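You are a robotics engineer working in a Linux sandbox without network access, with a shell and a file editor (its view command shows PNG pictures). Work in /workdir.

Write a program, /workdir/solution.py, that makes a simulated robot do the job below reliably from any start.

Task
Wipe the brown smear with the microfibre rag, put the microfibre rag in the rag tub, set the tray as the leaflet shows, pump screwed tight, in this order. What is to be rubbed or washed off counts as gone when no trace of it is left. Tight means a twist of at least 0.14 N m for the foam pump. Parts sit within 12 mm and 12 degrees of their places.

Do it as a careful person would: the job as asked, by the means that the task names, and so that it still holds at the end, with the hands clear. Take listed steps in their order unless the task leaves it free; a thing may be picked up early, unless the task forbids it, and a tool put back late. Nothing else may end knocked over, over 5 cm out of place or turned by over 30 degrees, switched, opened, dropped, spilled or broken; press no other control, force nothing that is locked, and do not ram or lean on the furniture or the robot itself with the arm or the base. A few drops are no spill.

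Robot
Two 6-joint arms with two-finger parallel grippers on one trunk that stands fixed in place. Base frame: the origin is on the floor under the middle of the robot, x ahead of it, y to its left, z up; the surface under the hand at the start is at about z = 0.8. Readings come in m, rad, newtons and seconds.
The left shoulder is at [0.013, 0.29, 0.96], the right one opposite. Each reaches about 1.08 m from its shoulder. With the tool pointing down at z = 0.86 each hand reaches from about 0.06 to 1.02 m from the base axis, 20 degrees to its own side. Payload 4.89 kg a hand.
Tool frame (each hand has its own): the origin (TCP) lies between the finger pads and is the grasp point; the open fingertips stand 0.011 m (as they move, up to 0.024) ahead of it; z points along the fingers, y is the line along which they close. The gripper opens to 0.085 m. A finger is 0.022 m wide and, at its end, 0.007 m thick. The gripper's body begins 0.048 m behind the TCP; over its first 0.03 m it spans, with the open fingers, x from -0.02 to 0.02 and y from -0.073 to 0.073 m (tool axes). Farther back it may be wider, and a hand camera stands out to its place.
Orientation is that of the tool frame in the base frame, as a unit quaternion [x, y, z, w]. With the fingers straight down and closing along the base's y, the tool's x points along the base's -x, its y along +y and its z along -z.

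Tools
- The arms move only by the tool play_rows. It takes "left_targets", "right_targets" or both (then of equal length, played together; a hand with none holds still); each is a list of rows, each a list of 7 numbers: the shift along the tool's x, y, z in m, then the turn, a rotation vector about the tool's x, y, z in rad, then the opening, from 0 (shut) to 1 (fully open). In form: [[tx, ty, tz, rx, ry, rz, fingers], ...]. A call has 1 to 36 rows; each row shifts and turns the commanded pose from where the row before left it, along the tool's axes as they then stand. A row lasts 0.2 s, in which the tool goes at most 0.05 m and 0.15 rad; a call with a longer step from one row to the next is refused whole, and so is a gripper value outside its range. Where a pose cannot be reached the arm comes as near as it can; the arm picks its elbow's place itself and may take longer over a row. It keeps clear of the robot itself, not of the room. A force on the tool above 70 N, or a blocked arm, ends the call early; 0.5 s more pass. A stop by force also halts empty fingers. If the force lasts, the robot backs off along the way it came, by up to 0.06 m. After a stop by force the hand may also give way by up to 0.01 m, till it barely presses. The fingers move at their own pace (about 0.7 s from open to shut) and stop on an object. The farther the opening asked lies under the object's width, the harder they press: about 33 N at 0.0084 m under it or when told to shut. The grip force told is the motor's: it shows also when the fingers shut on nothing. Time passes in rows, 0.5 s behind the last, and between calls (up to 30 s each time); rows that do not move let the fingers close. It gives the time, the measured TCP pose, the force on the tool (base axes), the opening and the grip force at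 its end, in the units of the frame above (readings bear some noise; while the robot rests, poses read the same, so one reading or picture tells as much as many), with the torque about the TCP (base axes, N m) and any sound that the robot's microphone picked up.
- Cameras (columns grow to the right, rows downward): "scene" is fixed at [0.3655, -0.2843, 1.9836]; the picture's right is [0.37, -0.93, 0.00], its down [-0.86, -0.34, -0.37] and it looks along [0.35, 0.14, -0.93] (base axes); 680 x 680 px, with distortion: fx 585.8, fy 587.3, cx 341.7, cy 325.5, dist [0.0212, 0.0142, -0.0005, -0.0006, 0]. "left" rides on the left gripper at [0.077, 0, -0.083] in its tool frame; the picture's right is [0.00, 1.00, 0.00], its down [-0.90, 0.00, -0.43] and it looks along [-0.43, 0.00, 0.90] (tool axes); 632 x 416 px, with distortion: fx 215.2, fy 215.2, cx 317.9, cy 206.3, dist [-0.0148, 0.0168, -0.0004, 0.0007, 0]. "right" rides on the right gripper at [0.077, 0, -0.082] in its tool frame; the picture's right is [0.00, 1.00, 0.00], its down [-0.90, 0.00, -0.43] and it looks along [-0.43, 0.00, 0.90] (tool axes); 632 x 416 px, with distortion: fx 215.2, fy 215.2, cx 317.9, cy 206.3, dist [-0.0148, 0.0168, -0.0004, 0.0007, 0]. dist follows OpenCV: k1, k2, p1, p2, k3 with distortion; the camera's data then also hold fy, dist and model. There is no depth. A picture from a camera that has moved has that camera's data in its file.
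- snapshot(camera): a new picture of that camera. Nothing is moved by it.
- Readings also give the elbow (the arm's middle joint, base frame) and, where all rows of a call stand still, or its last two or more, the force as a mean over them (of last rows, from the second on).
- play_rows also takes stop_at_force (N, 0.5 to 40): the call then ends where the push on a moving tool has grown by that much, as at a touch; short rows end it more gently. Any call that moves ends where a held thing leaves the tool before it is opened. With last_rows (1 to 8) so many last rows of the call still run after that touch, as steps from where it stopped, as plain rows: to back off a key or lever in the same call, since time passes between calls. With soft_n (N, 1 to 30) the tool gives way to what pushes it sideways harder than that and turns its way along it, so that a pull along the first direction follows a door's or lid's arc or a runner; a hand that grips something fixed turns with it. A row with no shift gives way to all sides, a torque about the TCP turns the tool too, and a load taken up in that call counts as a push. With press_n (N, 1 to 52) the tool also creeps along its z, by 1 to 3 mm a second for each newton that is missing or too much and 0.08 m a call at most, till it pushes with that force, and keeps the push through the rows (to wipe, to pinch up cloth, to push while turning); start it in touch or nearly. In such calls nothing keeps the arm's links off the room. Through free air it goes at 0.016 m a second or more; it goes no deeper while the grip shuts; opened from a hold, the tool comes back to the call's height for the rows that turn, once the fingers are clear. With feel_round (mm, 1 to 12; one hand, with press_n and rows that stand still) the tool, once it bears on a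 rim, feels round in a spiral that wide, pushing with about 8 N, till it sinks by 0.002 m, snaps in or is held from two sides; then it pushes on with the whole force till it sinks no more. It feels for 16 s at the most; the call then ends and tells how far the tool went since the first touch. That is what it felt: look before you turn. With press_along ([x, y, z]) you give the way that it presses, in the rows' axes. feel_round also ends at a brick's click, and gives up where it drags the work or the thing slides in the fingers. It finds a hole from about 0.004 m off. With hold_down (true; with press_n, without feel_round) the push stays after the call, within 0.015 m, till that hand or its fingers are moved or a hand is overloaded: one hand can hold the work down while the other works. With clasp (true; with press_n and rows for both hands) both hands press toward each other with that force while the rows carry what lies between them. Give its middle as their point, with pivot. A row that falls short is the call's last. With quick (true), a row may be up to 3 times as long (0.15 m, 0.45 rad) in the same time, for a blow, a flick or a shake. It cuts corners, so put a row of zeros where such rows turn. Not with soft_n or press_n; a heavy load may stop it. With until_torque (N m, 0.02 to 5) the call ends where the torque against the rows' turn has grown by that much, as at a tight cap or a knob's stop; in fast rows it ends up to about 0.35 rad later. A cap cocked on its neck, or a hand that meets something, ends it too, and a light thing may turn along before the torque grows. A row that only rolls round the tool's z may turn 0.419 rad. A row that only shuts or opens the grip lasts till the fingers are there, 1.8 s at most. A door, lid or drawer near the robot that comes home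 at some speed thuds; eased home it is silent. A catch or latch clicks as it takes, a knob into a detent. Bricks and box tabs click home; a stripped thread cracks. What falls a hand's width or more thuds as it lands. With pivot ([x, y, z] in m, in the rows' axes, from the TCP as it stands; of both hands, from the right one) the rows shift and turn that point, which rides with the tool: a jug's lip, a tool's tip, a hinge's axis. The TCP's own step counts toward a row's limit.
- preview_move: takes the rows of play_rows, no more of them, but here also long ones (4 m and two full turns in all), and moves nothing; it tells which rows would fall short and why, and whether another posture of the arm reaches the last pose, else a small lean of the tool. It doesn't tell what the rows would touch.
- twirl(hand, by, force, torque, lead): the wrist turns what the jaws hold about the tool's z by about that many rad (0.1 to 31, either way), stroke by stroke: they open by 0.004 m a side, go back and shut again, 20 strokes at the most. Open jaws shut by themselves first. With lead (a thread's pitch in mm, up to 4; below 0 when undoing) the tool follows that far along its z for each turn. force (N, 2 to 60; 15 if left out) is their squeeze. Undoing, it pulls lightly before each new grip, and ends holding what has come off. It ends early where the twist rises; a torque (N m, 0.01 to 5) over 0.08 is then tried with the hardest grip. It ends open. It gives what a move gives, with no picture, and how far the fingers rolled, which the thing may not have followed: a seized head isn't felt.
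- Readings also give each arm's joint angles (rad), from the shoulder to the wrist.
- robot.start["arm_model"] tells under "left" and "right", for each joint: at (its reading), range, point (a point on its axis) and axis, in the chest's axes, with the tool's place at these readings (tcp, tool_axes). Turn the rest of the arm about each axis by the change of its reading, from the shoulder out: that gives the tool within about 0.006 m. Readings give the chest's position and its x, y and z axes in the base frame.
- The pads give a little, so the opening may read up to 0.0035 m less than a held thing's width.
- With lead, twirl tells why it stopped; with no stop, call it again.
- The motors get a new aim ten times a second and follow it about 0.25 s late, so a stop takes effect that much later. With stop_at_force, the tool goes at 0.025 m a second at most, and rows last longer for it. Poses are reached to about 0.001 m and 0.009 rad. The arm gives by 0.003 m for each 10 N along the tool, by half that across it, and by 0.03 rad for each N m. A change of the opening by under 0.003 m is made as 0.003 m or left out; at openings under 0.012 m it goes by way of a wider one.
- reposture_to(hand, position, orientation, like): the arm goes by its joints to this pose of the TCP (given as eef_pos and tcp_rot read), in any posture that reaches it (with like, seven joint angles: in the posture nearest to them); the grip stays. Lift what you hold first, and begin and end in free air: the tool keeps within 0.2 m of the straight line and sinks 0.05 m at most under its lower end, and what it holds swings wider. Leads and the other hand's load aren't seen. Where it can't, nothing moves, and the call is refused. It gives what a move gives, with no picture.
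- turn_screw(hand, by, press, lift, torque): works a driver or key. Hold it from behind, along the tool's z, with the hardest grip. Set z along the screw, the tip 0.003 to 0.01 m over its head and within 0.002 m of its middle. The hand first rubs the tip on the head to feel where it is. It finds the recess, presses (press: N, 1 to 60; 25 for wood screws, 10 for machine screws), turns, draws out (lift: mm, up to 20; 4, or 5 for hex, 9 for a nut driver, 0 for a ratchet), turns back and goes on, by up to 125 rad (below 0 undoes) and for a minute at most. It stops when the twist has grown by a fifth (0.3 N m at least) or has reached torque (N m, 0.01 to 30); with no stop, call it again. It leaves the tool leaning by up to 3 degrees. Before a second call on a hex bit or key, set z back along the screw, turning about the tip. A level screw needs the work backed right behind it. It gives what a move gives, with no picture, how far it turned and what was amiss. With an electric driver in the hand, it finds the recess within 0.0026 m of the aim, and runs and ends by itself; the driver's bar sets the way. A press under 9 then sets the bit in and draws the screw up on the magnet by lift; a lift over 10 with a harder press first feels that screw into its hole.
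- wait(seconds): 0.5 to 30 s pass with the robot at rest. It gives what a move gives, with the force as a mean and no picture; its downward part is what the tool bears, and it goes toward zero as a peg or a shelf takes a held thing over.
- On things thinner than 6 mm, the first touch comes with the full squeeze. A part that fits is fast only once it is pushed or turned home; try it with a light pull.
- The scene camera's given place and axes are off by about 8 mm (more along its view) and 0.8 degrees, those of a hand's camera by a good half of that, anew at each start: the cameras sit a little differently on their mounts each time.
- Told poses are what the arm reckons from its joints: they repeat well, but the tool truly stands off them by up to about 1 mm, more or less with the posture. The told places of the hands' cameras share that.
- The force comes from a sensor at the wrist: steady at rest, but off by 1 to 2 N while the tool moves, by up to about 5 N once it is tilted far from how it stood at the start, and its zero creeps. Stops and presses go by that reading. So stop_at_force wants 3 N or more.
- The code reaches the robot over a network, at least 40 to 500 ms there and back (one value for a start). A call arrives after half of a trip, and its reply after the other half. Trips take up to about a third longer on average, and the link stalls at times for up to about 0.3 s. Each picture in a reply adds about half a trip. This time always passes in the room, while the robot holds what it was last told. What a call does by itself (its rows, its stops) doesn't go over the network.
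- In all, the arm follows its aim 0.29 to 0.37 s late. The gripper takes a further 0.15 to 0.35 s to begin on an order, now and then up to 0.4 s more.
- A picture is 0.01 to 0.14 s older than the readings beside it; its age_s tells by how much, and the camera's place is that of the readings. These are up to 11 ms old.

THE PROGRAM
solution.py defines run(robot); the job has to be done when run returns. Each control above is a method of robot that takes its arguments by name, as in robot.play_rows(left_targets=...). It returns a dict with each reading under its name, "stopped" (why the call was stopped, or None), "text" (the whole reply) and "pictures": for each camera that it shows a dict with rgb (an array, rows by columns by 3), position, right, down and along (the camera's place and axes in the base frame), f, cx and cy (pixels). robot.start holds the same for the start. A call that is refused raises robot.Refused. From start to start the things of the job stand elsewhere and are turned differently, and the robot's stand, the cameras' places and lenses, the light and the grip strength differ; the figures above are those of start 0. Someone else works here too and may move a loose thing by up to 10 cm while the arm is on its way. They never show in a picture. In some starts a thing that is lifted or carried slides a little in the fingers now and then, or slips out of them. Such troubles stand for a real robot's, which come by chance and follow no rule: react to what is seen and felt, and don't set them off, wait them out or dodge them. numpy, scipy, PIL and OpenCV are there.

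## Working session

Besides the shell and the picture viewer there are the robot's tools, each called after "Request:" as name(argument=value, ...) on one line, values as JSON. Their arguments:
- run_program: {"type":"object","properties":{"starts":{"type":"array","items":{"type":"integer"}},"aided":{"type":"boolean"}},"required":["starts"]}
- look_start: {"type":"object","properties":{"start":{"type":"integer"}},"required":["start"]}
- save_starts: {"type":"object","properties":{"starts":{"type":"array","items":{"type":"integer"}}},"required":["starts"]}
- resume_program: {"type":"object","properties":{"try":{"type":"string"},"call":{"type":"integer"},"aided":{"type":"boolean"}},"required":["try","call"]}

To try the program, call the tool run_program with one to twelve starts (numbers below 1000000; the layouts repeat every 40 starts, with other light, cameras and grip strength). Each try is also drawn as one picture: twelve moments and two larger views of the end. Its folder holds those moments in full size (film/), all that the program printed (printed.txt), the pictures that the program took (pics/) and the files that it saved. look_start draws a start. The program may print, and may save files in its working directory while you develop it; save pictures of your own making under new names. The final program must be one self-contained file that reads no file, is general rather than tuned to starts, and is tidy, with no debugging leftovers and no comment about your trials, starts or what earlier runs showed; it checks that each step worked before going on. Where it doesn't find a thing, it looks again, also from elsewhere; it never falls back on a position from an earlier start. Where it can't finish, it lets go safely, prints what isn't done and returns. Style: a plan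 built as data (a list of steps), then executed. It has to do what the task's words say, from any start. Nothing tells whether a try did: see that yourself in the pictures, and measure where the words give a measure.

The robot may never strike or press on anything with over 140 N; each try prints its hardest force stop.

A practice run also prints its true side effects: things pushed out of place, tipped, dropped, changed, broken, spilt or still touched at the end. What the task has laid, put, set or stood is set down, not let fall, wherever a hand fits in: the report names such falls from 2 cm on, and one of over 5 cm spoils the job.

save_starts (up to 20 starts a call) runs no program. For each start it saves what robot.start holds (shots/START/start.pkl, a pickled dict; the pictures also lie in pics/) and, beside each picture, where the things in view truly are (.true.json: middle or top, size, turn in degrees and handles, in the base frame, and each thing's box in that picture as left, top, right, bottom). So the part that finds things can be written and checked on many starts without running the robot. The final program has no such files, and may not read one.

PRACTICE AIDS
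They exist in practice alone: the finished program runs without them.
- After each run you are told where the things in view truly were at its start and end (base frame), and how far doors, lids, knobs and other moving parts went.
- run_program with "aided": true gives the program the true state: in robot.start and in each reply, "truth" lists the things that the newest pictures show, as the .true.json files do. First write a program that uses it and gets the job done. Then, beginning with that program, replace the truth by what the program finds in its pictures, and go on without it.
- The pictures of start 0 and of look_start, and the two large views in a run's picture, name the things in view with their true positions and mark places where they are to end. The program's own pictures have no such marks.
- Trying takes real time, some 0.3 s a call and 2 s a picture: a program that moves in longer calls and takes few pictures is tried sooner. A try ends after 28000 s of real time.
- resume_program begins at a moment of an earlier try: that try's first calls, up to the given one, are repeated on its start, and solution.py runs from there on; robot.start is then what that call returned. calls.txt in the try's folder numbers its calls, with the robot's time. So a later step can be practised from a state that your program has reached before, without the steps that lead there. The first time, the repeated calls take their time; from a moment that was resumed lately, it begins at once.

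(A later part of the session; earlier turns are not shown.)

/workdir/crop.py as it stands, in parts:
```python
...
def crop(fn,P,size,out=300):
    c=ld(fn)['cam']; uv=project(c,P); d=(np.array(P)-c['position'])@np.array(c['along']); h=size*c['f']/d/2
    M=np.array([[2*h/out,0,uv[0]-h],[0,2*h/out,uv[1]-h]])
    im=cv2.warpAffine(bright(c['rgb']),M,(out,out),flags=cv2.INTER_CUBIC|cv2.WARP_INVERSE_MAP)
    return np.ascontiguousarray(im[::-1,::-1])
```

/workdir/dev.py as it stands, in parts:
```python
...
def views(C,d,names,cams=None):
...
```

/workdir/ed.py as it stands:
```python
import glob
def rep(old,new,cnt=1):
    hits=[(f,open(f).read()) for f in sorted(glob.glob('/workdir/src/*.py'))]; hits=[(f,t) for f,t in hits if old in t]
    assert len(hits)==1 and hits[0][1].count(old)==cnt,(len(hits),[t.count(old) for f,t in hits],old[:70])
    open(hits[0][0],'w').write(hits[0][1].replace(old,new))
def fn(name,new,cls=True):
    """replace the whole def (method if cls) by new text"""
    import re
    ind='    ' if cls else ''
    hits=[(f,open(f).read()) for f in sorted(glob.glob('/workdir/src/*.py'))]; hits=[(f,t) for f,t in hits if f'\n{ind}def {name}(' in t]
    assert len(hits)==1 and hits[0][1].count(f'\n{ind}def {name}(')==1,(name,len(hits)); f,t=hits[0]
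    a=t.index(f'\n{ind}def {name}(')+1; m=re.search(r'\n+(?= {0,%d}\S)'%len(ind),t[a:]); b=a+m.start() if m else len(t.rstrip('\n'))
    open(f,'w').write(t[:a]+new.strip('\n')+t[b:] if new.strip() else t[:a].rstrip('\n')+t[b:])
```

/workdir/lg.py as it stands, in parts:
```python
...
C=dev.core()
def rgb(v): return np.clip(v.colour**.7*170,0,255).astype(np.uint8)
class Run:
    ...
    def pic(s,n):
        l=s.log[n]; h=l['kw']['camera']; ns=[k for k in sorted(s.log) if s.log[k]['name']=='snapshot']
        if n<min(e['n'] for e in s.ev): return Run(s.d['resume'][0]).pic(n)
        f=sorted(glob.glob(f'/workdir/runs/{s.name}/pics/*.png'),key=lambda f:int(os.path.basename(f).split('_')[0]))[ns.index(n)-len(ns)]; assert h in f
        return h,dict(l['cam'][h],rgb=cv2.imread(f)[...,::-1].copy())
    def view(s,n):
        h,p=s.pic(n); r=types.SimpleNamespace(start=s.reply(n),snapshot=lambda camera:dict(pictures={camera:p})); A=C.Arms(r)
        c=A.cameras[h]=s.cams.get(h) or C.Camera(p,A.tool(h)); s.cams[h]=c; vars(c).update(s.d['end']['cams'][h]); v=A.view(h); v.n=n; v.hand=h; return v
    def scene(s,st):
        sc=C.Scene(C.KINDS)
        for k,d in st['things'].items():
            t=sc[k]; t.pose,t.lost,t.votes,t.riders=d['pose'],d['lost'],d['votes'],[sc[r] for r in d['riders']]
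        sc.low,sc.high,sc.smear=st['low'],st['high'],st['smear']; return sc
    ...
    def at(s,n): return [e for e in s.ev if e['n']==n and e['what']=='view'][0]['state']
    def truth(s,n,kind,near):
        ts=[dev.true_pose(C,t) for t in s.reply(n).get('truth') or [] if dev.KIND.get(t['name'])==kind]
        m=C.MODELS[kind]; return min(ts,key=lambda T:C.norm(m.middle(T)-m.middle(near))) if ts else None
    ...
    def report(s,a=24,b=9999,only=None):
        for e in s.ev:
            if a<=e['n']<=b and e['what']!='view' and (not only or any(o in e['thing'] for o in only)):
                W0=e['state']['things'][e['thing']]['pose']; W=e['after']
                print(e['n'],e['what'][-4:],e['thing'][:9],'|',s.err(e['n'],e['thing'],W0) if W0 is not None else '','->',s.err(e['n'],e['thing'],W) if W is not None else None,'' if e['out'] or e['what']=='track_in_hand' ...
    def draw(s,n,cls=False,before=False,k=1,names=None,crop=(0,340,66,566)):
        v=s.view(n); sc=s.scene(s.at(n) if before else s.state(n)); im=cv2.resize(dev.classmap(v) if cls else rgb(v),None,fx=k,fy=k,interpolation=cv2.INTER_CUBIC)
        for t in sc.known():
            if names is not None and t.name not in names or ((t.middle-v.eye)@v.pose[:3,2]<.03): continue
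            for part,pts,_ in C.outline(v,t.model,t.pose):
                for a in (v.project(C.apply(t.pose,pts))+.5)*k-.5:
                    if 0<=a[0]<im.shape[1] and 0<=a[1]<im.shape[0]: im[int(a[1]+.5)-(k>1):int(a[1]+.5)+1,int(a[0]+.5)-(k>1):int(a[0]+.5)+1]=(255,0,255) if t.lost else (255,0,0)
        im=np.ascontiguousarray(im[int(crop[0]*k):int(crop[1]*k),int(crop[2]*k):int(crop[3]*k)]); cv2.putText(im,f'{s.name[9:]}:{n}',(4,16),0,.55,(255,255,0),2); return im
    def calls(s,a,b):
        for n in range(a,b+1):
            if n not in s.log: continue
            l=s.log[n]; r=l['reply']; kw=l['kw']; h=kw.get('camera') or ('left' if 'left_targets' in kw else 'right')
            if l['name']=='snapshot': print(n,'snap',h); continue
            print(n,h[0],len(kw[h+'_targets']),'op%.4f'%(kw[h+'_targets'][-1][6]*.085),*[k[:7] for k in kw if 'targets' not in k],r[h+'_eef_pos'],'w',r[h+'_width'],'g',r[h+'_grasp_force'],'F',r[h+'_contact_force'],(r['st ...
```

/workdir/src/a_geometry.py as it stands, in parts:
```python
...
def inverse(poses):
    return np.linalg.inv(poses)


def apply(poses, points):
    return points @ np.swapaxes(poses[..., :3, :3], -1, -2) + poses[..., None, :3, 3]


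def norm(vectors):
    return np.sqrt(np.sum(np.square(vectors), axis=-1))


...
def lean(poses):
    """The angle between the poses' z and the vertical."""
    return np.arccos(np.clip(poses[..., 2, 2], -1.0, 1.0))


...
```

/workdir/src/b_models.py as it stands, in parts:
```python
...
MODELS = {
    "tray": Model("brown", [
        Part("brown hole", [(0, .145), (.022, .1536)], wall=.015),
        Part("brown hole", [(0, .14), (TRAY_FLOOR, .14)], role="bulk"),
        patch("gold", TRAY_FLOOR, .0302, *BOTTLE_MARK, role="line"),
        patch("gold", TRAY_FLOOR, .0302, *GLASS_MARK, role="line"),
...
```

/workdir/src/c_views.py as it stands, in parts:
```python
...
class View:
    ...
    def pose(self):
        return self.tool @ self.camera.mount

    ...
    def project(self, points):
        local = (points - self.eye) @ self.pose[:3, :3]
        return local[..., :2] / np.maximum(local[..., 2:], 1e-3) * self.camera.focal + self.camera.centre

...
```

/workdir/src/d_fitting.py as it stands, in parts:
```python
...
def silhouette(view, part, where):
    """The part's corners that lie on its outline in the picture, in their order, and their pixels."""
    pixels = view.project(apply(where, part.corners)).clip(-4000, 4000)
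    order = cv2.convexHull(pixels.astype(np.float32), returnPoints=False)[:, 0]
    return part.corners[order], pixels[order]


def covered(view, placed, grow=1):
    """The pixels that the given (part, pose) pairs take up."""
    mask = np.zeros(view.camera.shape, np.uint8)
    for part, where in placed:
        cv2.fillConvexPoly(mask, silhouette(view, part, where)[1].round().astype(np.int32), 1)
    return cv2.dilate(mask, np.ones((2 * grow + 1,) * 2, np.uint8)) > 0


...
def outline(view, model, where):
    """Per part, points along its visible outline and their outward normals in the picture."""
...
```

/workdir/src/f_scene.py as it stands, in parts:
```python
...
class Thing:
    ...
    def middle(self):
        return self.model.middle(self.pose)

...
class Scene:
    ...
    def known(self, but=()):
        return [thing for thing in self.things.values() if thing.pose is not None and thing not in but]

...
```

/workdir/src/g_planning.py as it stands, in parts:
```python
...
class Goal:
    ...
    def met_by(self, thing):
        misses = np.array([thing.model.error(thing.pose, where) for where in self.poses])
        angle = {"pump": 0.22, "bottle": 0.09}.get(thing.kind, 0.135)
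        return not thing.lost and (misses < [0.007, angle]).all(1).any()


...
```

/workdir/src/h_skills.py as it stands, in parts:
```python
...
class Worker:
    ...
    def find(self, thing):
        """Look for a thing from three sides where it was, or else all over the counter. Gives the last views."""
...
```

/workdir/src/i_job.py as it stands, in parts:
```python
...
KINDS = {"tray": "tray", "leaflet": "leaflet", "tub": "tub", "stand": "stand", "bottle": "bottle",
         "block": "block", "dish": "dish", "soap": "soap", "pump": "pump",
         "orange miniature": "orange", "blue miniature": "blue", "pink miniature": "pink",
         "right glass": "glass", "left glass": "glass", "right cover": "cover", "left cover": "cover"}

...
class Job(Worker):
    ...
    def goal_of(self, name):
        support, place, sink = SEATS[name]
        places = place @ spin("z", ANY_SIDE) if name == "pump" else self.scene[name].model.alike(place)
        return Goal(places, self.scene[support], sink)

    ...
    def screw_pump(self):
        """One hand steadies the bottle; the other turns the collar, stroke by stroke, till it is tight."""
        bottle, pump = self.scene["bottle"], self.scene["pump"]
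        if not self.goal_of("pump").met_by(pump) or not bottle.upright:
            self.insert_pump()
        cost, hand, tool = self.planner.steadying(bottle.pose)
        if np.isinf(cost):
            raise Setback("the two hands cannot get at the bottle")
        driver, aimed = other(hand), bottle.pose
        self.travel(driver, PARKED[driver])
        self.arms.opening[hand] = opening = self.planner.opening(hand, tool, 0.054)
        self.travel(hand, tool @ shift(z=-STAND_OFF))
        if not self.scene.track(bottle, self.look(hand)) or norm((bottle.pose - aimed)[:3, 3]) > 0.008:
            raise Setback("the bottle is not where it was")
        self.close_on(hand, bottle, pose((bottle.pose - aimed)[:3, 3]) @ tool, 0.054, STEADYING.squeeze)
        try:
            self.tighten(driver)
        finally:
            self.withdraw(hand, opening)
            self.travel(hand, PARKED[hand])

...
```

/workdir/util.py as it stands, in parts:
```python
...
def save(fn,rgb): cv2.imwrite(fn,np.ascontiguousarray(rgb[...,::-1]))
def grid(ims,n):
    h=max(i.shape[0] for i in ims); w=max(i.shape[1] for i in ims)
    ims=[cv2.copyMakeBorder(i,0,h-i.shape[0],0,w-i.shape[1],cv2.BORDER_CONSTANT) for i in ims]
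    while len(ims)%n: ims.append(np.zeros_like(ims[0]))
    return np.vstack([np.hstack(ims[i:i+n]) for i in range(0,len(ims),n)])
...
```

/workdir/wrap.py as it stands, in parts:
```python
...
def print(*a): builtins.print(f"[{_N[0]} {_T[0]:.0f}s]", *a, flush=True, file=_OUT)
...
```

View /workdir/v/a.png

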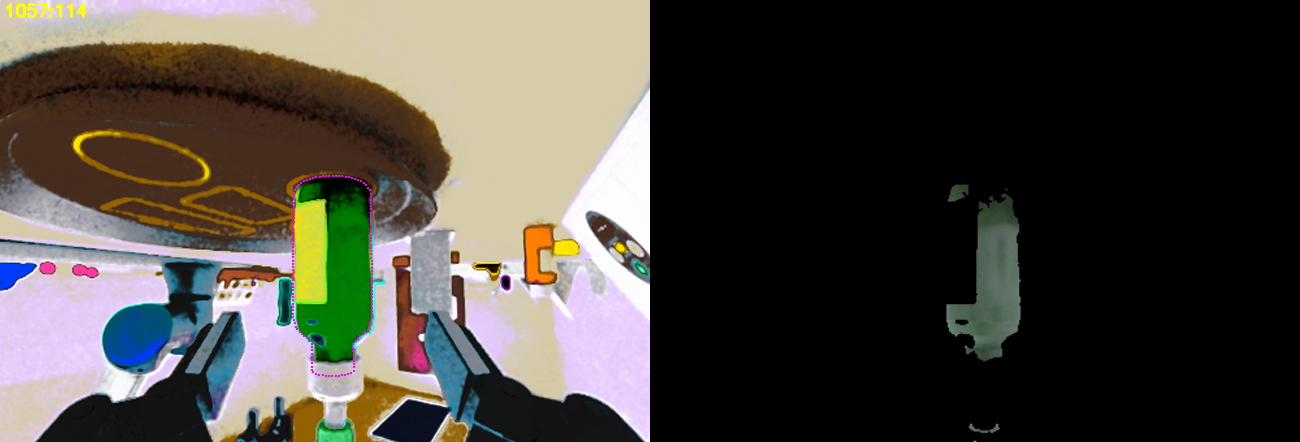

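```bash
cd /workdir && export OMP_NUM_THREADS=1; python - <<'E'
from lg import *
R=Run('028_start1057'); v=R.view(114); sc=R.scene(R.at(114))
for t in sc.known():
    for p in t.model.solids:
        m=C.covered(v,[(p,t.pose)]).mean(); z=(C.apply(t.pose,p.corners)-v.eye)@v.pose[:3,2]
        if m>.3: print(t.name,m,z.min(),z.max())
E
python - <<'E'
from ed import *
rep('''        cv2.fillConvexPoly(mask, silhouette(view, part, where)[1].round().astype(np.int32), 1)
''','''        if np.any((apply(where, part.corners) - view.eye) @ view.pose[:3, 2] > 0):
            cv2.fillConvexPoly(mask, silhouette(view, part, where)[1].round().astype(np.int32), 1)
''')
rep('''"""The pixels that the given (part, pose) pairs take up."""''','''"""The pixels that the given (part, pose) pairs take up, unless they lie behind the camera."""''')
rep('''        if not self.goal_of("pump").met_by(pump) or not bottle.upright:
''','''        if bottle.lost:
            self.find(bottle)
        if not self.goal_of("pump").met_by(pump) or not bottle.upright:
''')
E
sed -n 1,200p runs/028_start1062/out.txt | awk -F'[][ ]' '$2>=90 && $2<=230' | grep -v "caught 0.007"; python - <<'E'
from lg import *
R=Run('028_start1062'); R.calls(112,146); R.report(100,200,['pump','bottle'])
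ns=[n for n in sorted(R.log) if 112<=n<=146 and R.log[n]['name']=='snapshot']; print(ns)
save('v/a.png',grid([R.draw(n,names=['pump','bottle'],k=1.3) for n in ns[-4:]],2))
E
```

```text
right glass 1.0 -0.14615461999392632 -0.09112930407803825
[100 255s] done: stand the bottle on the tray
[110 281s] take pump right cost 5.27 w 0.0314 tilt 38 roll 0.9 to the bottle
[144 357s] setback (put the pump in the bottle): the bottle is not where it was
[153 375s] the pump is 0.138 m from where it was
[172 432s] take bottle right cost 2.77 w 0.054 tilt 11 roll -1.2 to None
[184 454s] the bottle is 0.020 m from where it was
[186 459s] take bottle right cost 0.03 w 0.054 tilt 0 roll -0.2 to the tray
[206 498s] take pump right cost 2.12 w 0.0366 tilt 53 roll 2.1 to the bottle
[221 536s] done: put the pump in the bottle
112 r 13 op0.0574 stop_at [0.7513, -0.2535, 0.8338] w 0.0576 g 0.1 F [0.2, -2.8, -0.4] 
113 r 1 op0.0194 [0.7513, -0.2535, 0.8338] w 0.0317 g 36.4 F [0.4, -2.6, -0.1] 
114 r 3 op0.0194 [0.7511, -0.253, 0.8736] w 0.0317 g 36.9 F [0.2, -2.6, -1.1] 
115 snap right
116 r 13 op0.0194 [0.6596, -0.1765, 0.8735] w 0.0317 g 37.2 F [0.7, -3.1, -0.8] 
117 r 14 op0.0194 [0.7868, -0.0414, 1.118] w 0.0317 g 36.3 F [-0.9, -0.2, -0.8] 
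118 snap right
119 l 14 op0.0500 [0.745, 0.0067, 1.14] w 0.0499 g 0.0 F [-0.9, 0.4, -1.0] 
120 snap left
121 l 11 op0.0500 [0.3299, 0.249, 1.1206] w 0.0499 g 0.1 F [0.8, 0.8, -0.5] 
122 r 3 op0.0194 [0.7896, -0.0418, 1.1025] w 0.0317 g 36.6 F [-0.8, -0.3, -0.1] 
123 r 30 op0.0194 stop_at [0.7894, -0.0414, 0.9972] w 0.0317 g 37.4 F [-0.6, -0.1, 0.1] stopped in row 27 (right hand): the force on the tool changed by as mu
124 r 3 op0.0194 [0.7912, -0.0423, 1.0017] w 0.0317 g 37.0 F [-0.5, -0.4, -2.1] 
125 r 13 op0.0194 stop_at [0.7915, -0.043, 0.9969] w 0.0317 g 37.0 F [-0.6, -0.4, 0.6] stopped in row 6 (right hand): the force on the tool changed by as muc
126 r 3 op0.0194 [0.7868, -0.0415, 1.0012] w 0.0317 g 36.3 F [-0.2, -0.5, -3.0] 
127 r 13 op0.0194 stop_at [0.787, -0.0419, 0.9969] w 0.0317 g 36.6 F [0.1, -0.5, 0.2] stopped in row 6 (right hand): the force on the tool changed by as muc
128 r 3 op0.0194 [0.7895, -0.0399, 1.0015] w 0.0317 g 36.4 F [-1.0, -0.3, -3.1] 
129 r 13 op0.0194 stop_at [0.7896, -0.0402, 0.9972] w 0.0317 g 37.2 F [0.0, -0.1, -0.4] stopped in row 5 (right hand): the force on the tool changed by as muc
130 r 3 op0.0194 [0.7892, -0.0441, 1.0015] w 0.0317 g 37.1 F [-0.5, -0.2, -2.8] 
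131 r 13 op0.0194 stop_at [0.7888, -0.0447, 0.9969] w 0.0317 g 37.0 F [-0.1, -0.2, -0.2] stopped in row 6 (right hand): the force on the tool changed by as muc
132 r 4 op0.0194 [0.7916, -0.0398, 1.0022] w 0.0317 g 36.9 F [-0.2, -0.7, -2.8] 
133 r 14 op0.0194 stop_at [0.7919, -0.0398, 0.9974] w 0.0317 g 37.4 F [-0.5, -1.1, 0.0] stopped in row 5 (right hand): the force on the tool changed by as muc
134 r 4 op0.0194 [0.7871, -0.0441, 1.002] w 0.0317 g 36.6 F [0.3, -0.4, -3.1] 
135 r 14 op0.0194 stop_at [0.7873, -0.0441, 0.997] w 0.0317 g 36.6 F [0.0, -0.1, 0.2] stopped in row 5 (right hand): the force on the tool changed by as muc
136 r 3 op0.0194 [0.7915, -0.0448, 1.0021] w 0.0317 g 36.7 F [-0.3, -0.2, -2.8] 
137 r 14 op0.0194 stop_at [0.7915, -0.0443, 0.9971] w 0.0317 g 37.0 F [-0.2, -0.3, 0.0] stopped in row 6 (right hand): the force on the tool changed by as muc
138 r 4 op0.0194 [0.7869, -0.0398, 1.0021] w 0.0317 g 36.8 F [0.1, -0.2, -2.6] 
139 r 14 op0.0194 stop_at [0.7868, -0.0408, 0.9972] w 0.0317 g 36.9 F [-0.3, -0.7, 0.2] stopped in row 6 (right hand): the force on the tool changed by as muc
140 r 9 op0.0194 [0.7891, -0.0422, 1.1187] w 0.0317 g 36.4 F [-0.3, 0.1, -3.2] 
141 snap right
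142 l 18 op0.0500 [0.7469, 0.0065, 1.1386] w 0.0499 g 0.0 F [-0.2, 0.7, -0.8] 
143 snap left
144 l 11 op0.0500 [0.3303, 0.2494, 1.1203] w 0.0499 g 0.1 F [1.0, 1.1, -0.1] 
145 r 13 op0.0194 [0.6103, -0.4616, 0.8588] w 0.0317 g 37.2 F [2.0, -1.5, 0.8] 
146 snap right
100 rack bottle | -0.1,1.0,0.5 0d -> -0.5,-0.4,0.5 0d 
102 rack pump | -0.1,-3.4,2.7 169d lean98/99 -> -0.1,-3.4,2.7 169d lean98/99 LOST
106 rack pump | -0.1,-3.4,2.7 169d lean98/99 -> -0.1,-3.4,2.7 169d lean98/99 LOST
106 cate pump | -0.1,-3.4,2.7 169d lean98/99 -> 0.1,-0.7,3.6 167d lean98/99 
108 rack pump | 0.1,-0.7,3.6 167d lean98/99 -> -4.6,3.0,3.4 168d lean98/99 
110 rack pump | -4.6,3.0,3.4 168d lean98/99 -> -4.4,3.8,3.4 168d lean98/99 
115 hand pump | -4.8,3.2,2.3 167d lean98/99 -> -4.9,3.6,1.5 167d lean98/99 
121 hand pump | -2.0,-2.2,5.4 1d -> -1.5,-1.7,4.6 1d 
121 rack bottle | -0.5,-0.4,0.5 0d -> -0.5,0.1,0.5 0d 
121 rack bottle | -0.5,0.1,0.5 0d -> 0.5,-0.8,0.5 0d 
143 rack bottle | -1.5,-0.8,-122.5 0d -> -1.5,-0.8,-122.5 0d LOST
144 hand pump | -0.9,-1.1,4.1 1d -> -0.5,-1.5,3.3 1d 
144 rack bottle | -1.5,-1.8,-121.5 0d -> -1.5,-1.8,-121.5 0d LOST
144 rack bottle | -1.5,-1.8,-121.5 0d -> -1.5,-1.8,-121.5 0d LOST
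146 hand pump | -7.7,-146.4,46.0 173d lean97/77 -> -0.1,-145.7,31.6 174d lean91/77 
148 hand pump | -116.3,-88.5,27.1 179d lean93/76 -> -116.3,-88.2,26.8 178d lean93/76 
153 rack pump | -124.1,-76.9,2.9 174d lean93/93 -> -6.4,-2.2,0.4 162d lean93/93 LOST
156 rack bottle | 133.5,210.2,32.5 117d -> 133.5,210.2,32.5 117d LOST
159 rack bottle | 133.5,210.2,32.5 117d -> 133.5,210.2,32.5 117d LOST
162 rack bottle | 133.5,210.2,32.5 117d -> 133.5,210.2,32.5 117d LOST
162 cate bottle | 133.5,210.2,32.5 117d -> -15.4,2.2,-6.8 150d lean90/0 
164 rack bottle | -15.4,2.2,-6.8 150d lean90/0 -> -15.4,2.2,-6.8 150d lean90/0 LOST
166 rack bottle | -15.4,2.2,-6.8 150d lean90/0 -> -15.4,2.2,-6.8 150d lean90/0 LOST
168 rack bottle | -15.4,2.2,-6.8 150d lean90/0 -> -15.4,2.2,-6.8 150d lean90/0 LOST
170 rack bottle | -15.4,2.2,-6.8 150d lean90/0 -> -15.4,2.2,-6.8 150d lean90/0 LOST
170 rack pump | -6.4,-2.2,0.4 162d lean93/93 -> -6.4,-2.2,0.4 162d lean93/93 LOST
170 cate bottle | -15.4,2.2,-6.8 150d lean90/0 -> 4.2,1.7,-6.8 135d lean90/0 
172 rack bottle | 4.2,1.7,-6.8 135d lean90/0 -> 2.5,2.1,-6.8 135d lean90/0 
177 hand bottle | 0.4,2.7,-6.9 138d lean90/0 -> 0.1,2.4,-6.9 141d lean90/0 
179 hand bottle | 1.6,-5.8,-1.8 10d -> 1.2,-5.5,-1.8 8d 
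184 rack bottle | 9.0,-22.0,0.5 9d -> 1.0,-3.6,0.5 2d 
186 rack bottle | 1.0,-3.6,0.5 2d -> 0.8,0.4,0.5 2d 
191 hand bottle | 0.3,1.2,-1.0 2d -> -0.5,0.2,0.3 2d 
193 hand bottle | 0.4,-0.1,1.2 2d -> 0.1,-0.1,1.2 2d 
198 rack bottle | 0.3,-0.7,0.5 1d -> 1.0,0.0,0.5 1d 
200 rack pump | -6.4,-2.2,0.4 162d lean93/93 -> -6.4,-2.2,0.4 162d lean93/93 LOST
[115, 118, 120, 141, 143, 146]
```

View /workdir/v/a.png

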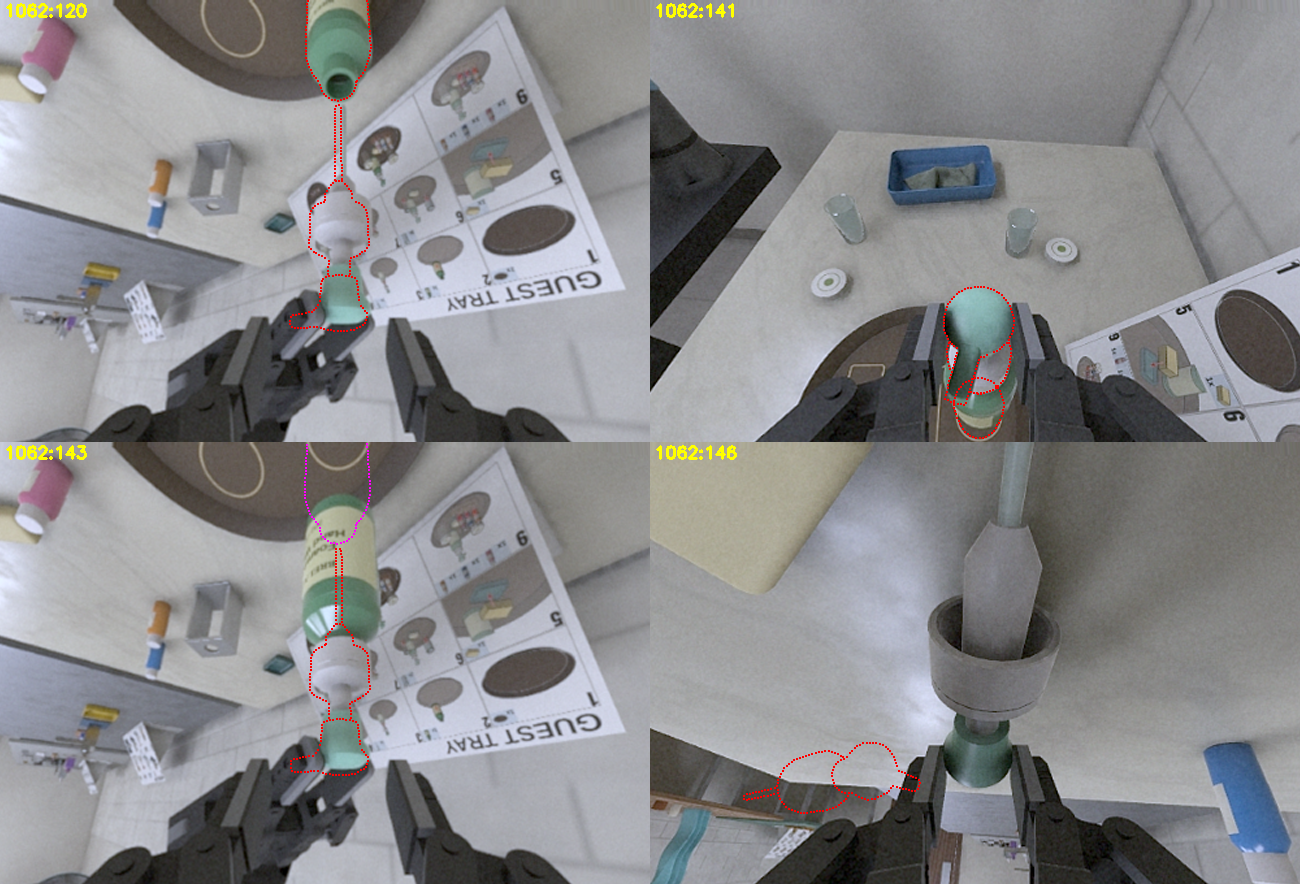

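```bash
cd /workdir && export OMP_NUM_THREADS=1; cat > t31.py <<'E'
from lg import *
import collections
res=collections.defaultdict(list)
for d in sorted(sum([glob.glob(f'runs/{a}*/log.pkl') for a in sys.argv[1:]],[])):
    R=Run(d.split('/')[1]); views=[e for e in R.ev if e['what']=='view']
    for a,b in zip(views,views[1:]):
        ja,jb=a['state']['job'],b['state']['job']
        if ja['held'] and not jb['held'] and not b['state']['things'][ja['held']]['lost']:
            name=ja['held']; h=jb['hand']
            ns=[n for n in range(a['n'],b['n']) if n in R.log and 'stop_at_force' in R.log[n]['kw']]
            if not ns: continue
            sup=[k for k,t in b['state']['things'].items() if name in t['riders']]
            r=R.log[ns[-1]]['reply']; T=C.pose(r[h+'_eef_pos'],C.Rotation.from_quat(r[h+'_tcp_rot']).as_rotvec())
            res[C.KINDS[name] if 'mini' not in name else 'mini',bool(sup)].append(round(1000*((T@jb['grip'])[2,3]-b['state']['things'][name]['pose'][2,3]),1))
for k,v in sorted(res.items()): print(k,len(v),np.percentile(v,[0,5,50,95,100]).round(1),sorted(v)[-6:])
E
python t31.py 022 023 024 026 027 028; grep -h "caught" runs/02[2-8]*/out.txt | sed 's/.*\] //' | sort | uniq -c; python - <<'E'
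from lg import *
R=Run('028_start1052'); R.calls(276,299); R.report(270,335,['left cover','left glass'])
ns=[n for n in sorted(R.log) if 276<=n<=315 and R.log[n]['name']=='snapshot']; print(ns)
save('v/a.png',grid([R.draw(n,names=['left cover','left glass'],k=1.5,crop=(120,400,170,460)) for n in ns[:9]],3))
E
```

```text
('block', False) 2 [-6.8 -6.7 -6.2 -5.8 -5.7] [np.float64(-6.8), np.float64(-5.7)]
('block', True) 39 [-1.  -0.9 -0.2  0.6  1. ] [np.float64(0.3), np.float64(0.3), np.float64(0.4), np.float64(0.6), np.float64(0.8), np.float64(1.0)]
('bottle', False) 4 [-1.5 -1.3  1.2  6.4  7.1] [np.float64(-1.5), np.float64(-0.2), np.float64(2.6), np.float64(7.1)]
('bottle', True) 53 [-0.8 -0.6  0.6  3.8  6.9] [np.float64(2.1), np.float64(3.1), np.float64(3.3), np.float64(4.6), np.float64(5.6), np.float64(6.9)]
('cover', False) 70 [-2.3 -1.5 -0.7  0.5  1.5] [np.float64(0.5), np.float64(0.5), np.float64(0.5), np.float64(0.7), np.float64(0.8), np.float64(1.5)]
('cover', True) 81 [-4.9 -0.7  0.7  5.   5.8] [np.float64(4.9), np.float64(5.0), np.float64(5.2), np.float64(5.3), np.float64(5.7), np.float64(5.8)]
('dish', False) 2 [-0.1 -0.1  0.2  0.4  0.4] [np.float64(-0.1), np.float64(0.4)]
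('dish', True) 39 [-1.  -0.8  0.1  2.6  3.9] [np.float64(1.3), np.float64(1.4), np.float64(1.5), np.float64(2.6), np.float64(2.9), np.float64(3.9)]
('glass', False) 31 [-11.3  -0.4   0.4   1.8   6.3] [np.float64(1.1), np.float64(1.1), np.float64(1.2), np.float64(1.4), np.float64(2.2), np.float64(6.3)]
('glass', True) 79 [-0.5 -0.4  0.6  1.5  4.6] [np.float64(1.5), np.float64(1.5), np.float64(1.5), np.float64(1.5), np.float64(1.5), np.float64(4.6)]
('mini', False) 2 [-0.7 -0.6  0.4  1.4  1.5] [np.float64(-0.7), np.float64(1.5)]
('mini', True) 118 [-4.  -1.4 -0.6  0.4  2.5] [np.float64(0.5), np.float64(0.5), np.float64(0.5), np.float64(0.6), np.float64(0.6), np.float64(2.5)]
('pump', False) 7 [-2.5 -2.2  0.4  9.9 12.7] [np.float64(-1.5), np.float64(-0.0), np.float64(0.4), np.float64(2.0), np.float64(3.4), np.float64(12.7)]
('pump', True) 44 [-0.1  0.1  2.7  4.6  8.7] [np.float64(4.1), np.float64(4.4), np.float64(4.6), np.float64(4.6), np.float64(4.7), np.float64(8.7)]
('soap', False) 2 [0.6 0.6 0.8 1.  1. ] [np.float64(0.6), np.float64(1.0)]
('soap', True) 39 [-1.  -0.8 -0.2  2.3  3.5] [np.float64(1.7), np.float64(1.8), np.float64(1.9), np.float64(2.2), np.float64(2.7), np.float64(3.5)]
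      4 the block has caught 0.016 m above its place
      2 the block has caught 0.017 m above its place
      3 the bottle has caught 0.007 m above its place
      1 the left cover has caught 0.007 m above its place
      1 the left cover has caught 0.009 m above its place
      2 the left cover has caught 0.010 m above its place
      1 the orange miniature has caught 0.014 m above its place
      9 the pump has caught 0.007 m above its place
      1 the pump has caught 0.009 m above its place
     10 the pump has caught 0.010 m above its place
      7 the pump has caught 0.011 m above its place
      2 the pump has caught 0.012 m above its place
      1 the pump has caught 0.013 m above its place
      1 the pump has caught 0.014 m above its place
      1 the pump has caught 0.019 m above its place
      1 the pump has caught 0.020 m above its place
      9 the pump has caught 0.023 m above its place
      3 the pump has caught 0.024 m above its place
      4 the pump has caught 0.108 m above its place
276 l 13 op0.0840 stop_at [0.6516, 0.0482, 0.907] w 0.0836 g 0.1 F [0.4, 0.0, 1.3] 
277 l 1 op0.0540 [0.6516, 0.0479, 0.907] w 0.058 g 16.3 F [0.4, 0.0, 0.9] 
278 l 3 op0.0540 [0.652, 0.048, 0.9474] w 0.058 g 16.9 F [0.2, 0.1, -0.1] 
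279 snap left
280 l 3 op0.0540 [0.6574, 0.0449, 0.9395] w 0.058 g 16.4 F [1.0, -0.1, 0.2] 
281 snap left
282 l 2 op0.0540 [0.6471, 0.0383, 0.9269] w 0.058 g 17.0 F [0.4, -0.4, -0.4] 
283 l 18 op0.0540 stop_at [0.6569, 0.0433, 0.907] w 0.058 g 16.3 F [0.5, -0.2, 0.8] stopped in row 18 (left hand): the force on the tool changed by as muc
284 l 2 op0.0540 stop_at [0.6568, 0.0435, 0.9065] w 0.058 g 16.5 F [0.9, -0.4, -0.4] stopped in row 2 (left hand): the force on the tool changed by as much
285 l 11 op0.0540 stop_at [0.6567, 0.043, 0.9065] w 0.058 g 16.3 F [1.1, 0.2, 0.6] stopped in row 3 (left hand): the force on the tool changed by as much
286 l 3 op0.0540 [0.6577, 0.045, 0.9389] w 0.0576 g 16.3 F [0.9, -0.5, -0.5] 
287 snap left
288 l 2 op0.0540 [0.6486, 0.0387, 0.9259] w 0.0576 g 16.6 F [0.5, -0.3, -0.3] 
289 l 18 op0.0540 stop_at [0.6584, 0.0457, 0.9067] w 0.0576 g 15.7 F [2.4, 0.5, 3.5] stopped in row 18 (left hand): the force on the tool changed by as muc
290 l 3 op0.0540 stop_at [0.6588, 0.0462, 0.9065] w 0.0576 g 16.3 F [1.6, -0.3, 1.1] stopped in row 3 (left hand): the force on the tool changed by as much
291 l 12 op0.0540 stop_at [0.6591, 0.046, 0.9068] w 0.0576 g 16.8 F [1.1, 0.0, 0.7] stopped in row 3 (left hand): the force on the tool changed by as much
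292 l 2 op0.0540 [0.6594, 0.0464, 0.9361] w 0.0576 g 16.0 F [0.8, 0.1, -0.1] 
293 snap left
294 l 2 op0.0540 [0.6498, 0.0399, 0.9252] w 0.0576 g 16.1 F [0.8, -0.4, 0.2] 
295 l 18 op0.0540 stop_at [0.6595, 0.0457, 0.9075] w 0.0576 g 16.5 F [0.9, -0.6, 0.1] stopped in row 18 (left hand): the force on the tool changed by as muc
296 l 4 op0.0540 stop_at [0.6599, 0.0462, 0.9074] w 0.0576 g 16.3 F [0.8, 0.0, 0.3] stopped in row 4 (left hand): the force on the tool changed by as much
297 l 13 op0.0540 stop_at [0.6598, 0.046, 0.9072] w 0.0576 g 16.2 F [0.8, -0.3, 0.8] stopped in row 3 (left hand): the force on the tool changed by as much
298 l 2 op0.0540 [0.6613, 0.047, 0.9357] w 0.0576 g 15.9 F [1.3, -0.2, -0.5] 
299 l 10 op0.0540 [0.7055, 0.2017, 0.8466] w 0.0576 g 15.8 F [1.1, -0.3, 0.7] 
272 rack left cove | 2.0,-1.2,-8.1 0d -> 0.1,-0.3,-2.2 13d lean13/0 
274 rack left cove | 0.1,-0.3,-2.2 13d lean13/0 -> -0.5,-0.5,0.2 16d lean16/0 
279 hand left cove | -0.6,-0.6,0.1 16d lean16/0 -> -0.1,-0.0,0.1 16d lean16/0 
281 hand left cove | -0.1,0.5,0.8 0d -> -0.1,0.5,0.8 0d 
281 rack left glas | -1.0,-0.2,-0.6 0d -> -1.3,-1.1,-0.6 0d 
287 hand left cove | -0.0,-0.3,0.2 1d -> -1.1,-1.4,2.1 2d lean2/0 
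287 rack left glas | -1.3,-1.1,-0.6 0d -> -0.8,-0.6,-0.6 0d 
293 hand left cove | -1.7,-1.4,1.4 0d -> -2.2,-1.8,2.2 1d lean1/0 
293 rack left glas | -4.8,-4.6,-0.6 0d -> -4.8,-4.6,-0.6 0d 
300 hand left cove | -1.2,-2.7,1.8 0d -> -1.3,-2.9,1.8 0d 
305 rack left cove | -2.0,-2.0,0.0 0d -> 0.2,0.2,0.0 0d 
307 rack left cove | 0.2,0.2,0.0 0d -> -0.6,-0.5,0.0 0d 
312 hand left cove | -0.9,-0.3,-0.1 0d -> -0.3,0.6,-0.1 0d 
314 hand left cove | 0.1,0.4,-0.6 0d -> 0.2,0.5,-0.6 0d 
314 rack left glas | -7.8,-5.6,-0.6 0d -> -7.8,-5.6,-0.6 0d LOST
316 hand left cove | 0.0,0.6,-0.5 0d -> 0.0,0.6,-0.5 0d 
321 rack left cove | 0.0,1.0,0.0 0d -> 0.4,0.2,0.0 0d 
323 rack left glas | -7.8,-5.6,-0.6 0d -> -0.4,-0.5,-0.6 0d 
327 cate left glas | -0.4,-0.5,-0.6 0d -> -0.5,-0.5,-0.6 0d 
329 rack left glas | -0.5,-0.5,-0.6 0d -> -1.1,0.2,-0.6 0d 
334 hand left glas | -1.9,-1.2,-0.4 0d -> -1.4,-0.9,-0.4 0d 
[279, 281, 287, 293, 300, 305, 307, 312, 314]
```

View /workdir/v/a.png

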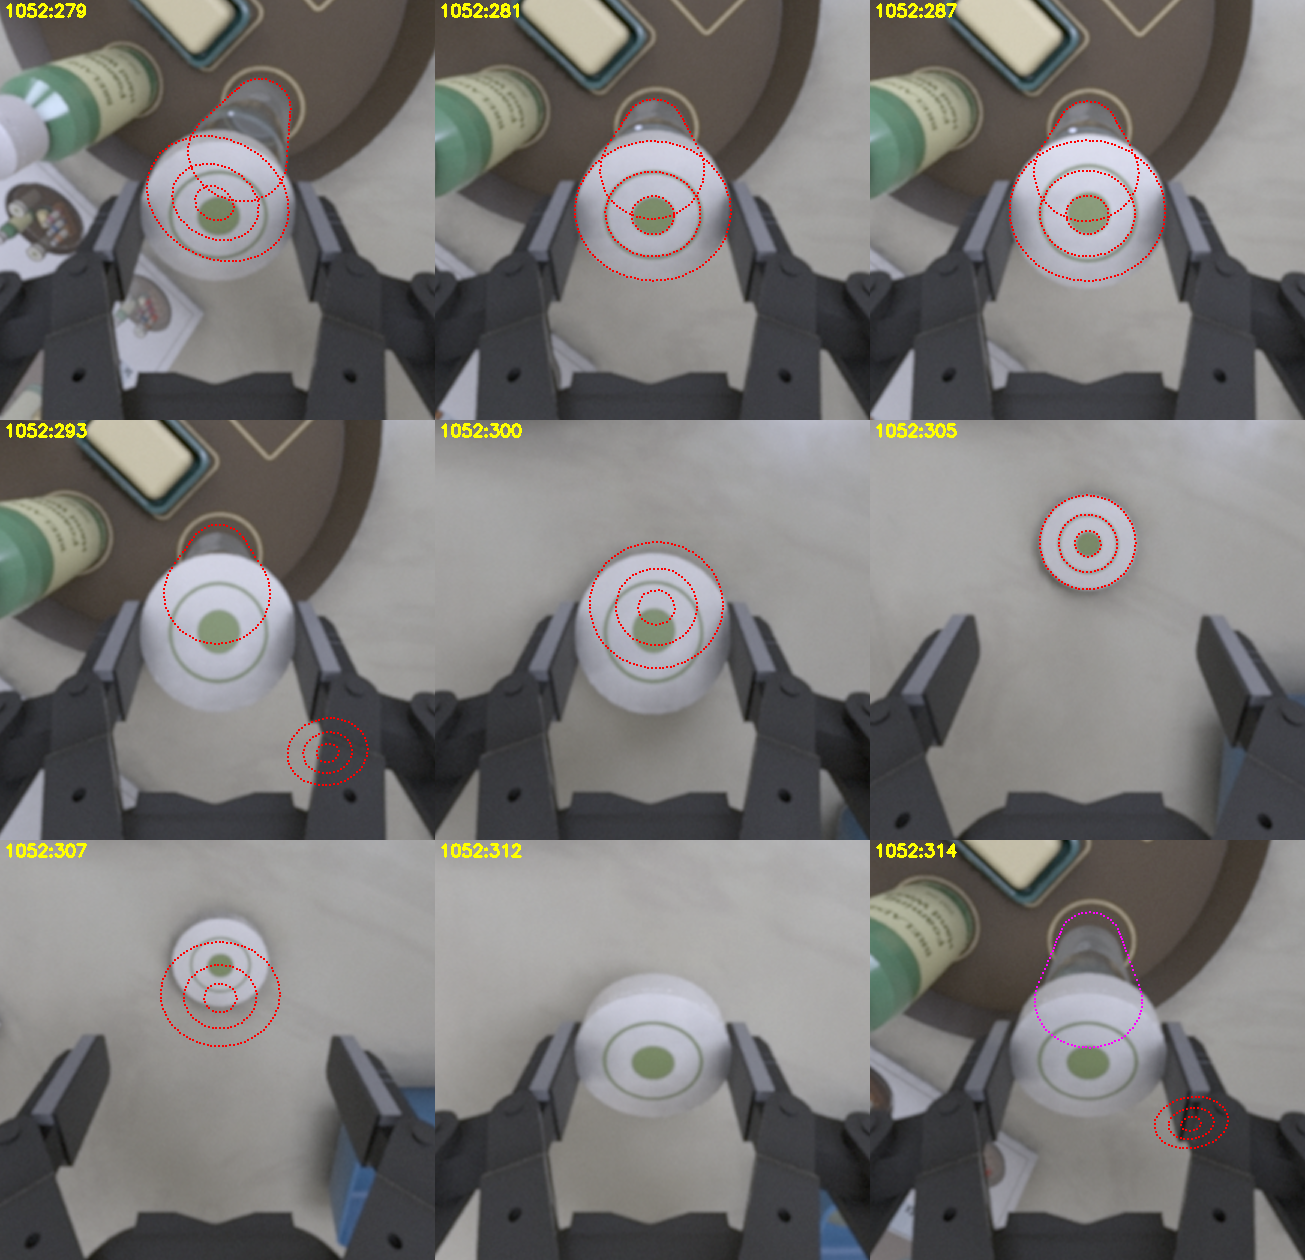

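```bash
cd /workdir && export OMP_NUM_THREADS=1; cat >> lg.py <<'E'
    def fits(s,e,k=1.5,crop=(120,400,170,460)):
        """picture of a track event with its result"""
        n=max(m for m in s.log if m<=e['n'] and s.log[m]['name']=='snapshot'); v=s.view(n); im=cv2.resize(rgb(v),None,fx=k,fy=k,interpolation=cv2.INTER_CUBIC)
        for W,c in ((e['state']['things'][e['thing']]['pose'],(0,0,255)),(e['after'],(255,0,0))):
            if W is None: continue
            for part,pts,_ in C.outline(v,C.MODELS[C.KINDS[e['thing']]],W):
                for a in (v.project(C.apply(W,pts))+.5)*k-.5:
                    if 0<=a[0]<im.shape[1] and 0<=a[1]<im.shape[0]: im[int(a[1]+.5)-1:int(a[1]+.5)+1,int(a[0]+.5)-1:int(a[0]+.5)+1]=c
        im=np.ascontiguousarray(im[int(crop[0]*k):int(crop[1]*k),int(crop[2]*k):int(crop[3]*k)]); cv2.putText(im,f'{s.name[9:]}:{n}',(4,16),0,.55,(255,255,0),2); return im
E
python - <<'E'
from lg import *
R=Run('028_start1052'); R.calls(264,272); R.report(260,272,['left cover','left glass'])
es=[e for e in R.ev if 262<=e['n']<=293 and e.get('thing')=='left cover']
save('v/a.png',grid([R.fits(e,2,(130,340,210,420) if e['what']!='track' else (60,270,210,420)) for e in es[-9:]],3))
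E
for d in runs/02[4-8]*; do grep -c "take .* cover .* to the" $d/out.txt; done | sort | uniq -c
```

```text
264 l 13 op0.0540 [0.6543, 0.043, 0.9373] w 0.0572 g 13.7 F [0.3, -0.2, -0.2] 
265 snap left
266 l 2 op0.0540 [0.6556, 0.0581, 0.9249] w 0.0572 g 13.9 F [0.9, -0.6, 0.9] 
267 l 18 op0.0540 stop_at [0.6552, 0.0428, 0.9071] w 0.0572 g 14.0 F [-0.2, -0.9, 6.4] 
268 l 3 op0.0540 stop_at [0.6553, 0.0447, 0.9026] w 0.0572 g 13.6 F [0.2, -0.4, 0.9] stopped in row 3 (left hand): the force on the tool changed by as much
269 l 10 op0.0540 stop_at [0.6552, 0.0444, 0.9025] w 0.0572 g 13.6 F [0.7, -0.1, 0.6] stopped in row 3 (left hand): the force on the tool changed by as much
270 l 1 op0.0832 [0.6552, 0.0444, 0.9025] w 0.0836 g 0.1 F [0.4, -0.3, 0.0] 
271 l 4 op0.0832 [0.6561, 0.0439, 0.9877] w 0.0836 g 0.2 F [0.6, -0.6, -1.1] 
272 snap left
263 hand left cove | 0.2,0.4,-2.0 0d -> 1.8,0.4,-2.0 0d 
265 hand left cove | 1.8,-0.4,-1.8 0d -> 1.9,-0.5,-1.8 0d 
265 rack left glas | -0.6,-0.1,-0.6 0d -> 0.0,-0.2,-0.6 0d 
272 rack left cove | 2.0,-1.2,-8.1 0d -> 0.1,-0.3,-2.2 13d lean13/0 
      3 0
     30 2
      2 3
      1 4
      1 5
```

View /workdir/v/a.png

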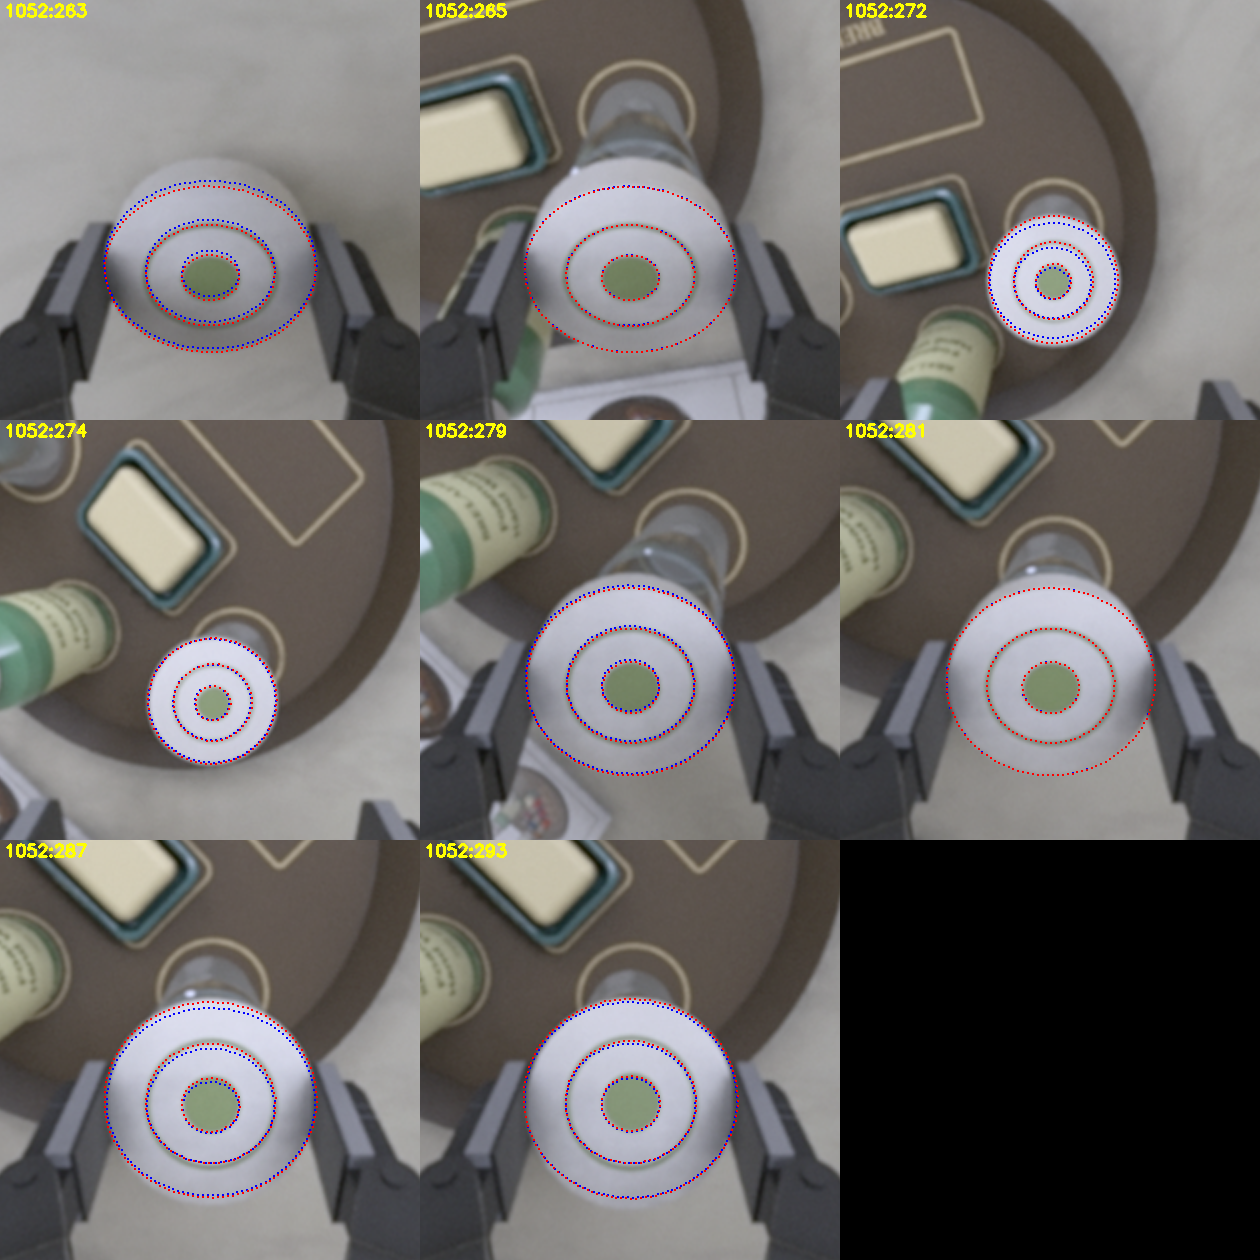

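```bash
cd /workdir && export OMP_NUM_THREADS=1; cat > t32.py <<'E'
from lg import *
rows=[]
for d in sorted(sum([glob.glob(f'runs/{a}*/log.pkl') for a in sys.argv[1:]],[])):
    R=Run(d.split('/')[1])
    for n,l in R.log.items():
        if l['kw'].get('stop_at_force')==8.0:
            h='left' if 'left_targets' in l['kw'] else 'right'
            es=[e for e in R.ev if e['n']==n-2]; hand=[e for e in es if e['what']=='track_in_hand'][-1]; gl=[e for e in es if e['what']=='track' and 'glass' in e['thing']][-1]
            def tool(k): r=R.log[k]['reply']; return C.pose(r[h+'_eef_pos'],C.Rotation.from_quat(r[h+'_tcp_rot']).as_rotvec())
            grip=C.inverse(tool(n-2))@hand['after']; c0=tool(n-1)@grip; u=c0[:2,2]/C.norm(c0[:2,2]); w=np.array([-u[1],u[0]])
            mc,mg=C.MODELS['cover'],C.MODELS['glass']; Tc,Tg=R.truth(n-2,'cover',hand['after']),R.truth(n-2,'glass',gl['after'])
            if Tc is None or Tg is None: continue
            ec=mc.middle(hand['after'])-mc.middle(Tc); eg=mg.middle(gl['after'])-mg.middle(Tg); e=(eg-ec)*1000
            res=((tool(n+2)@grip)[2,3]-gl['after'][2,3]-.071)*1000
            nxt=[k for k in sorted(R.log) if k>n and R.log[k]['name']=='snapshot'][0]; Tn=R.truth(nxt,'cover',hand['after'])
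            rows.append((abs(u@tool(n-2)[:2,1]),R.name[9:],n,e[:2]@u,e[:2]@w,-ec[2]*1000,res,(mc.middle(Tn)[2]-.884)*1000,np.degrees(C.lean(tool(n-2)@C.DOWN)),R.log[n]['reply'][h+'_contact_force'][2],u@tool(n-2)[:2,0]))
for r in sorted(rows): print('y%.1f %s %d along %.1f lat %.1f z %.1f res %.1f true %.0f tilt %.0f F %.0f x%.0f'%r, '<<<' if r[7]>2 else '')
E
python t32.py 024 026 027 028 > /tmp/h.txt; grep -c . /tmp/h.txt; grep '<<<' /tmp/h.txt; awk '{print $1}' /tmp/h.txt | uniq -c; awk '{printf "%s/%s/%s/%s/%s ", $1,$5,$7,$11,$18}' /tmp/h.txt
```

```text
0Traceback (most recent call last):
  File "/workdir/t32.py", line 10, in <module>
    grip=C.inverse(tool(n-2))@hand['after']; c0=tool(n-1)@grip; u=c0[:2,2]/C.norm(c0[:2,2]); w=np.array([-u[1],u[0]])
                   ~~~~^^^^^
  File "/workdir/t32.py", line 9, in tool
    def tool(k): r=R.log[k]['reply']; return C.pose(r[h+'_eef_pos'],C.Rotation.from_quat(r[h+'_tcp_rot']).as_rotvec())
                                                    ~^^^^^^^^^^^^^^
KeyError: 'left_eef_pos'
```

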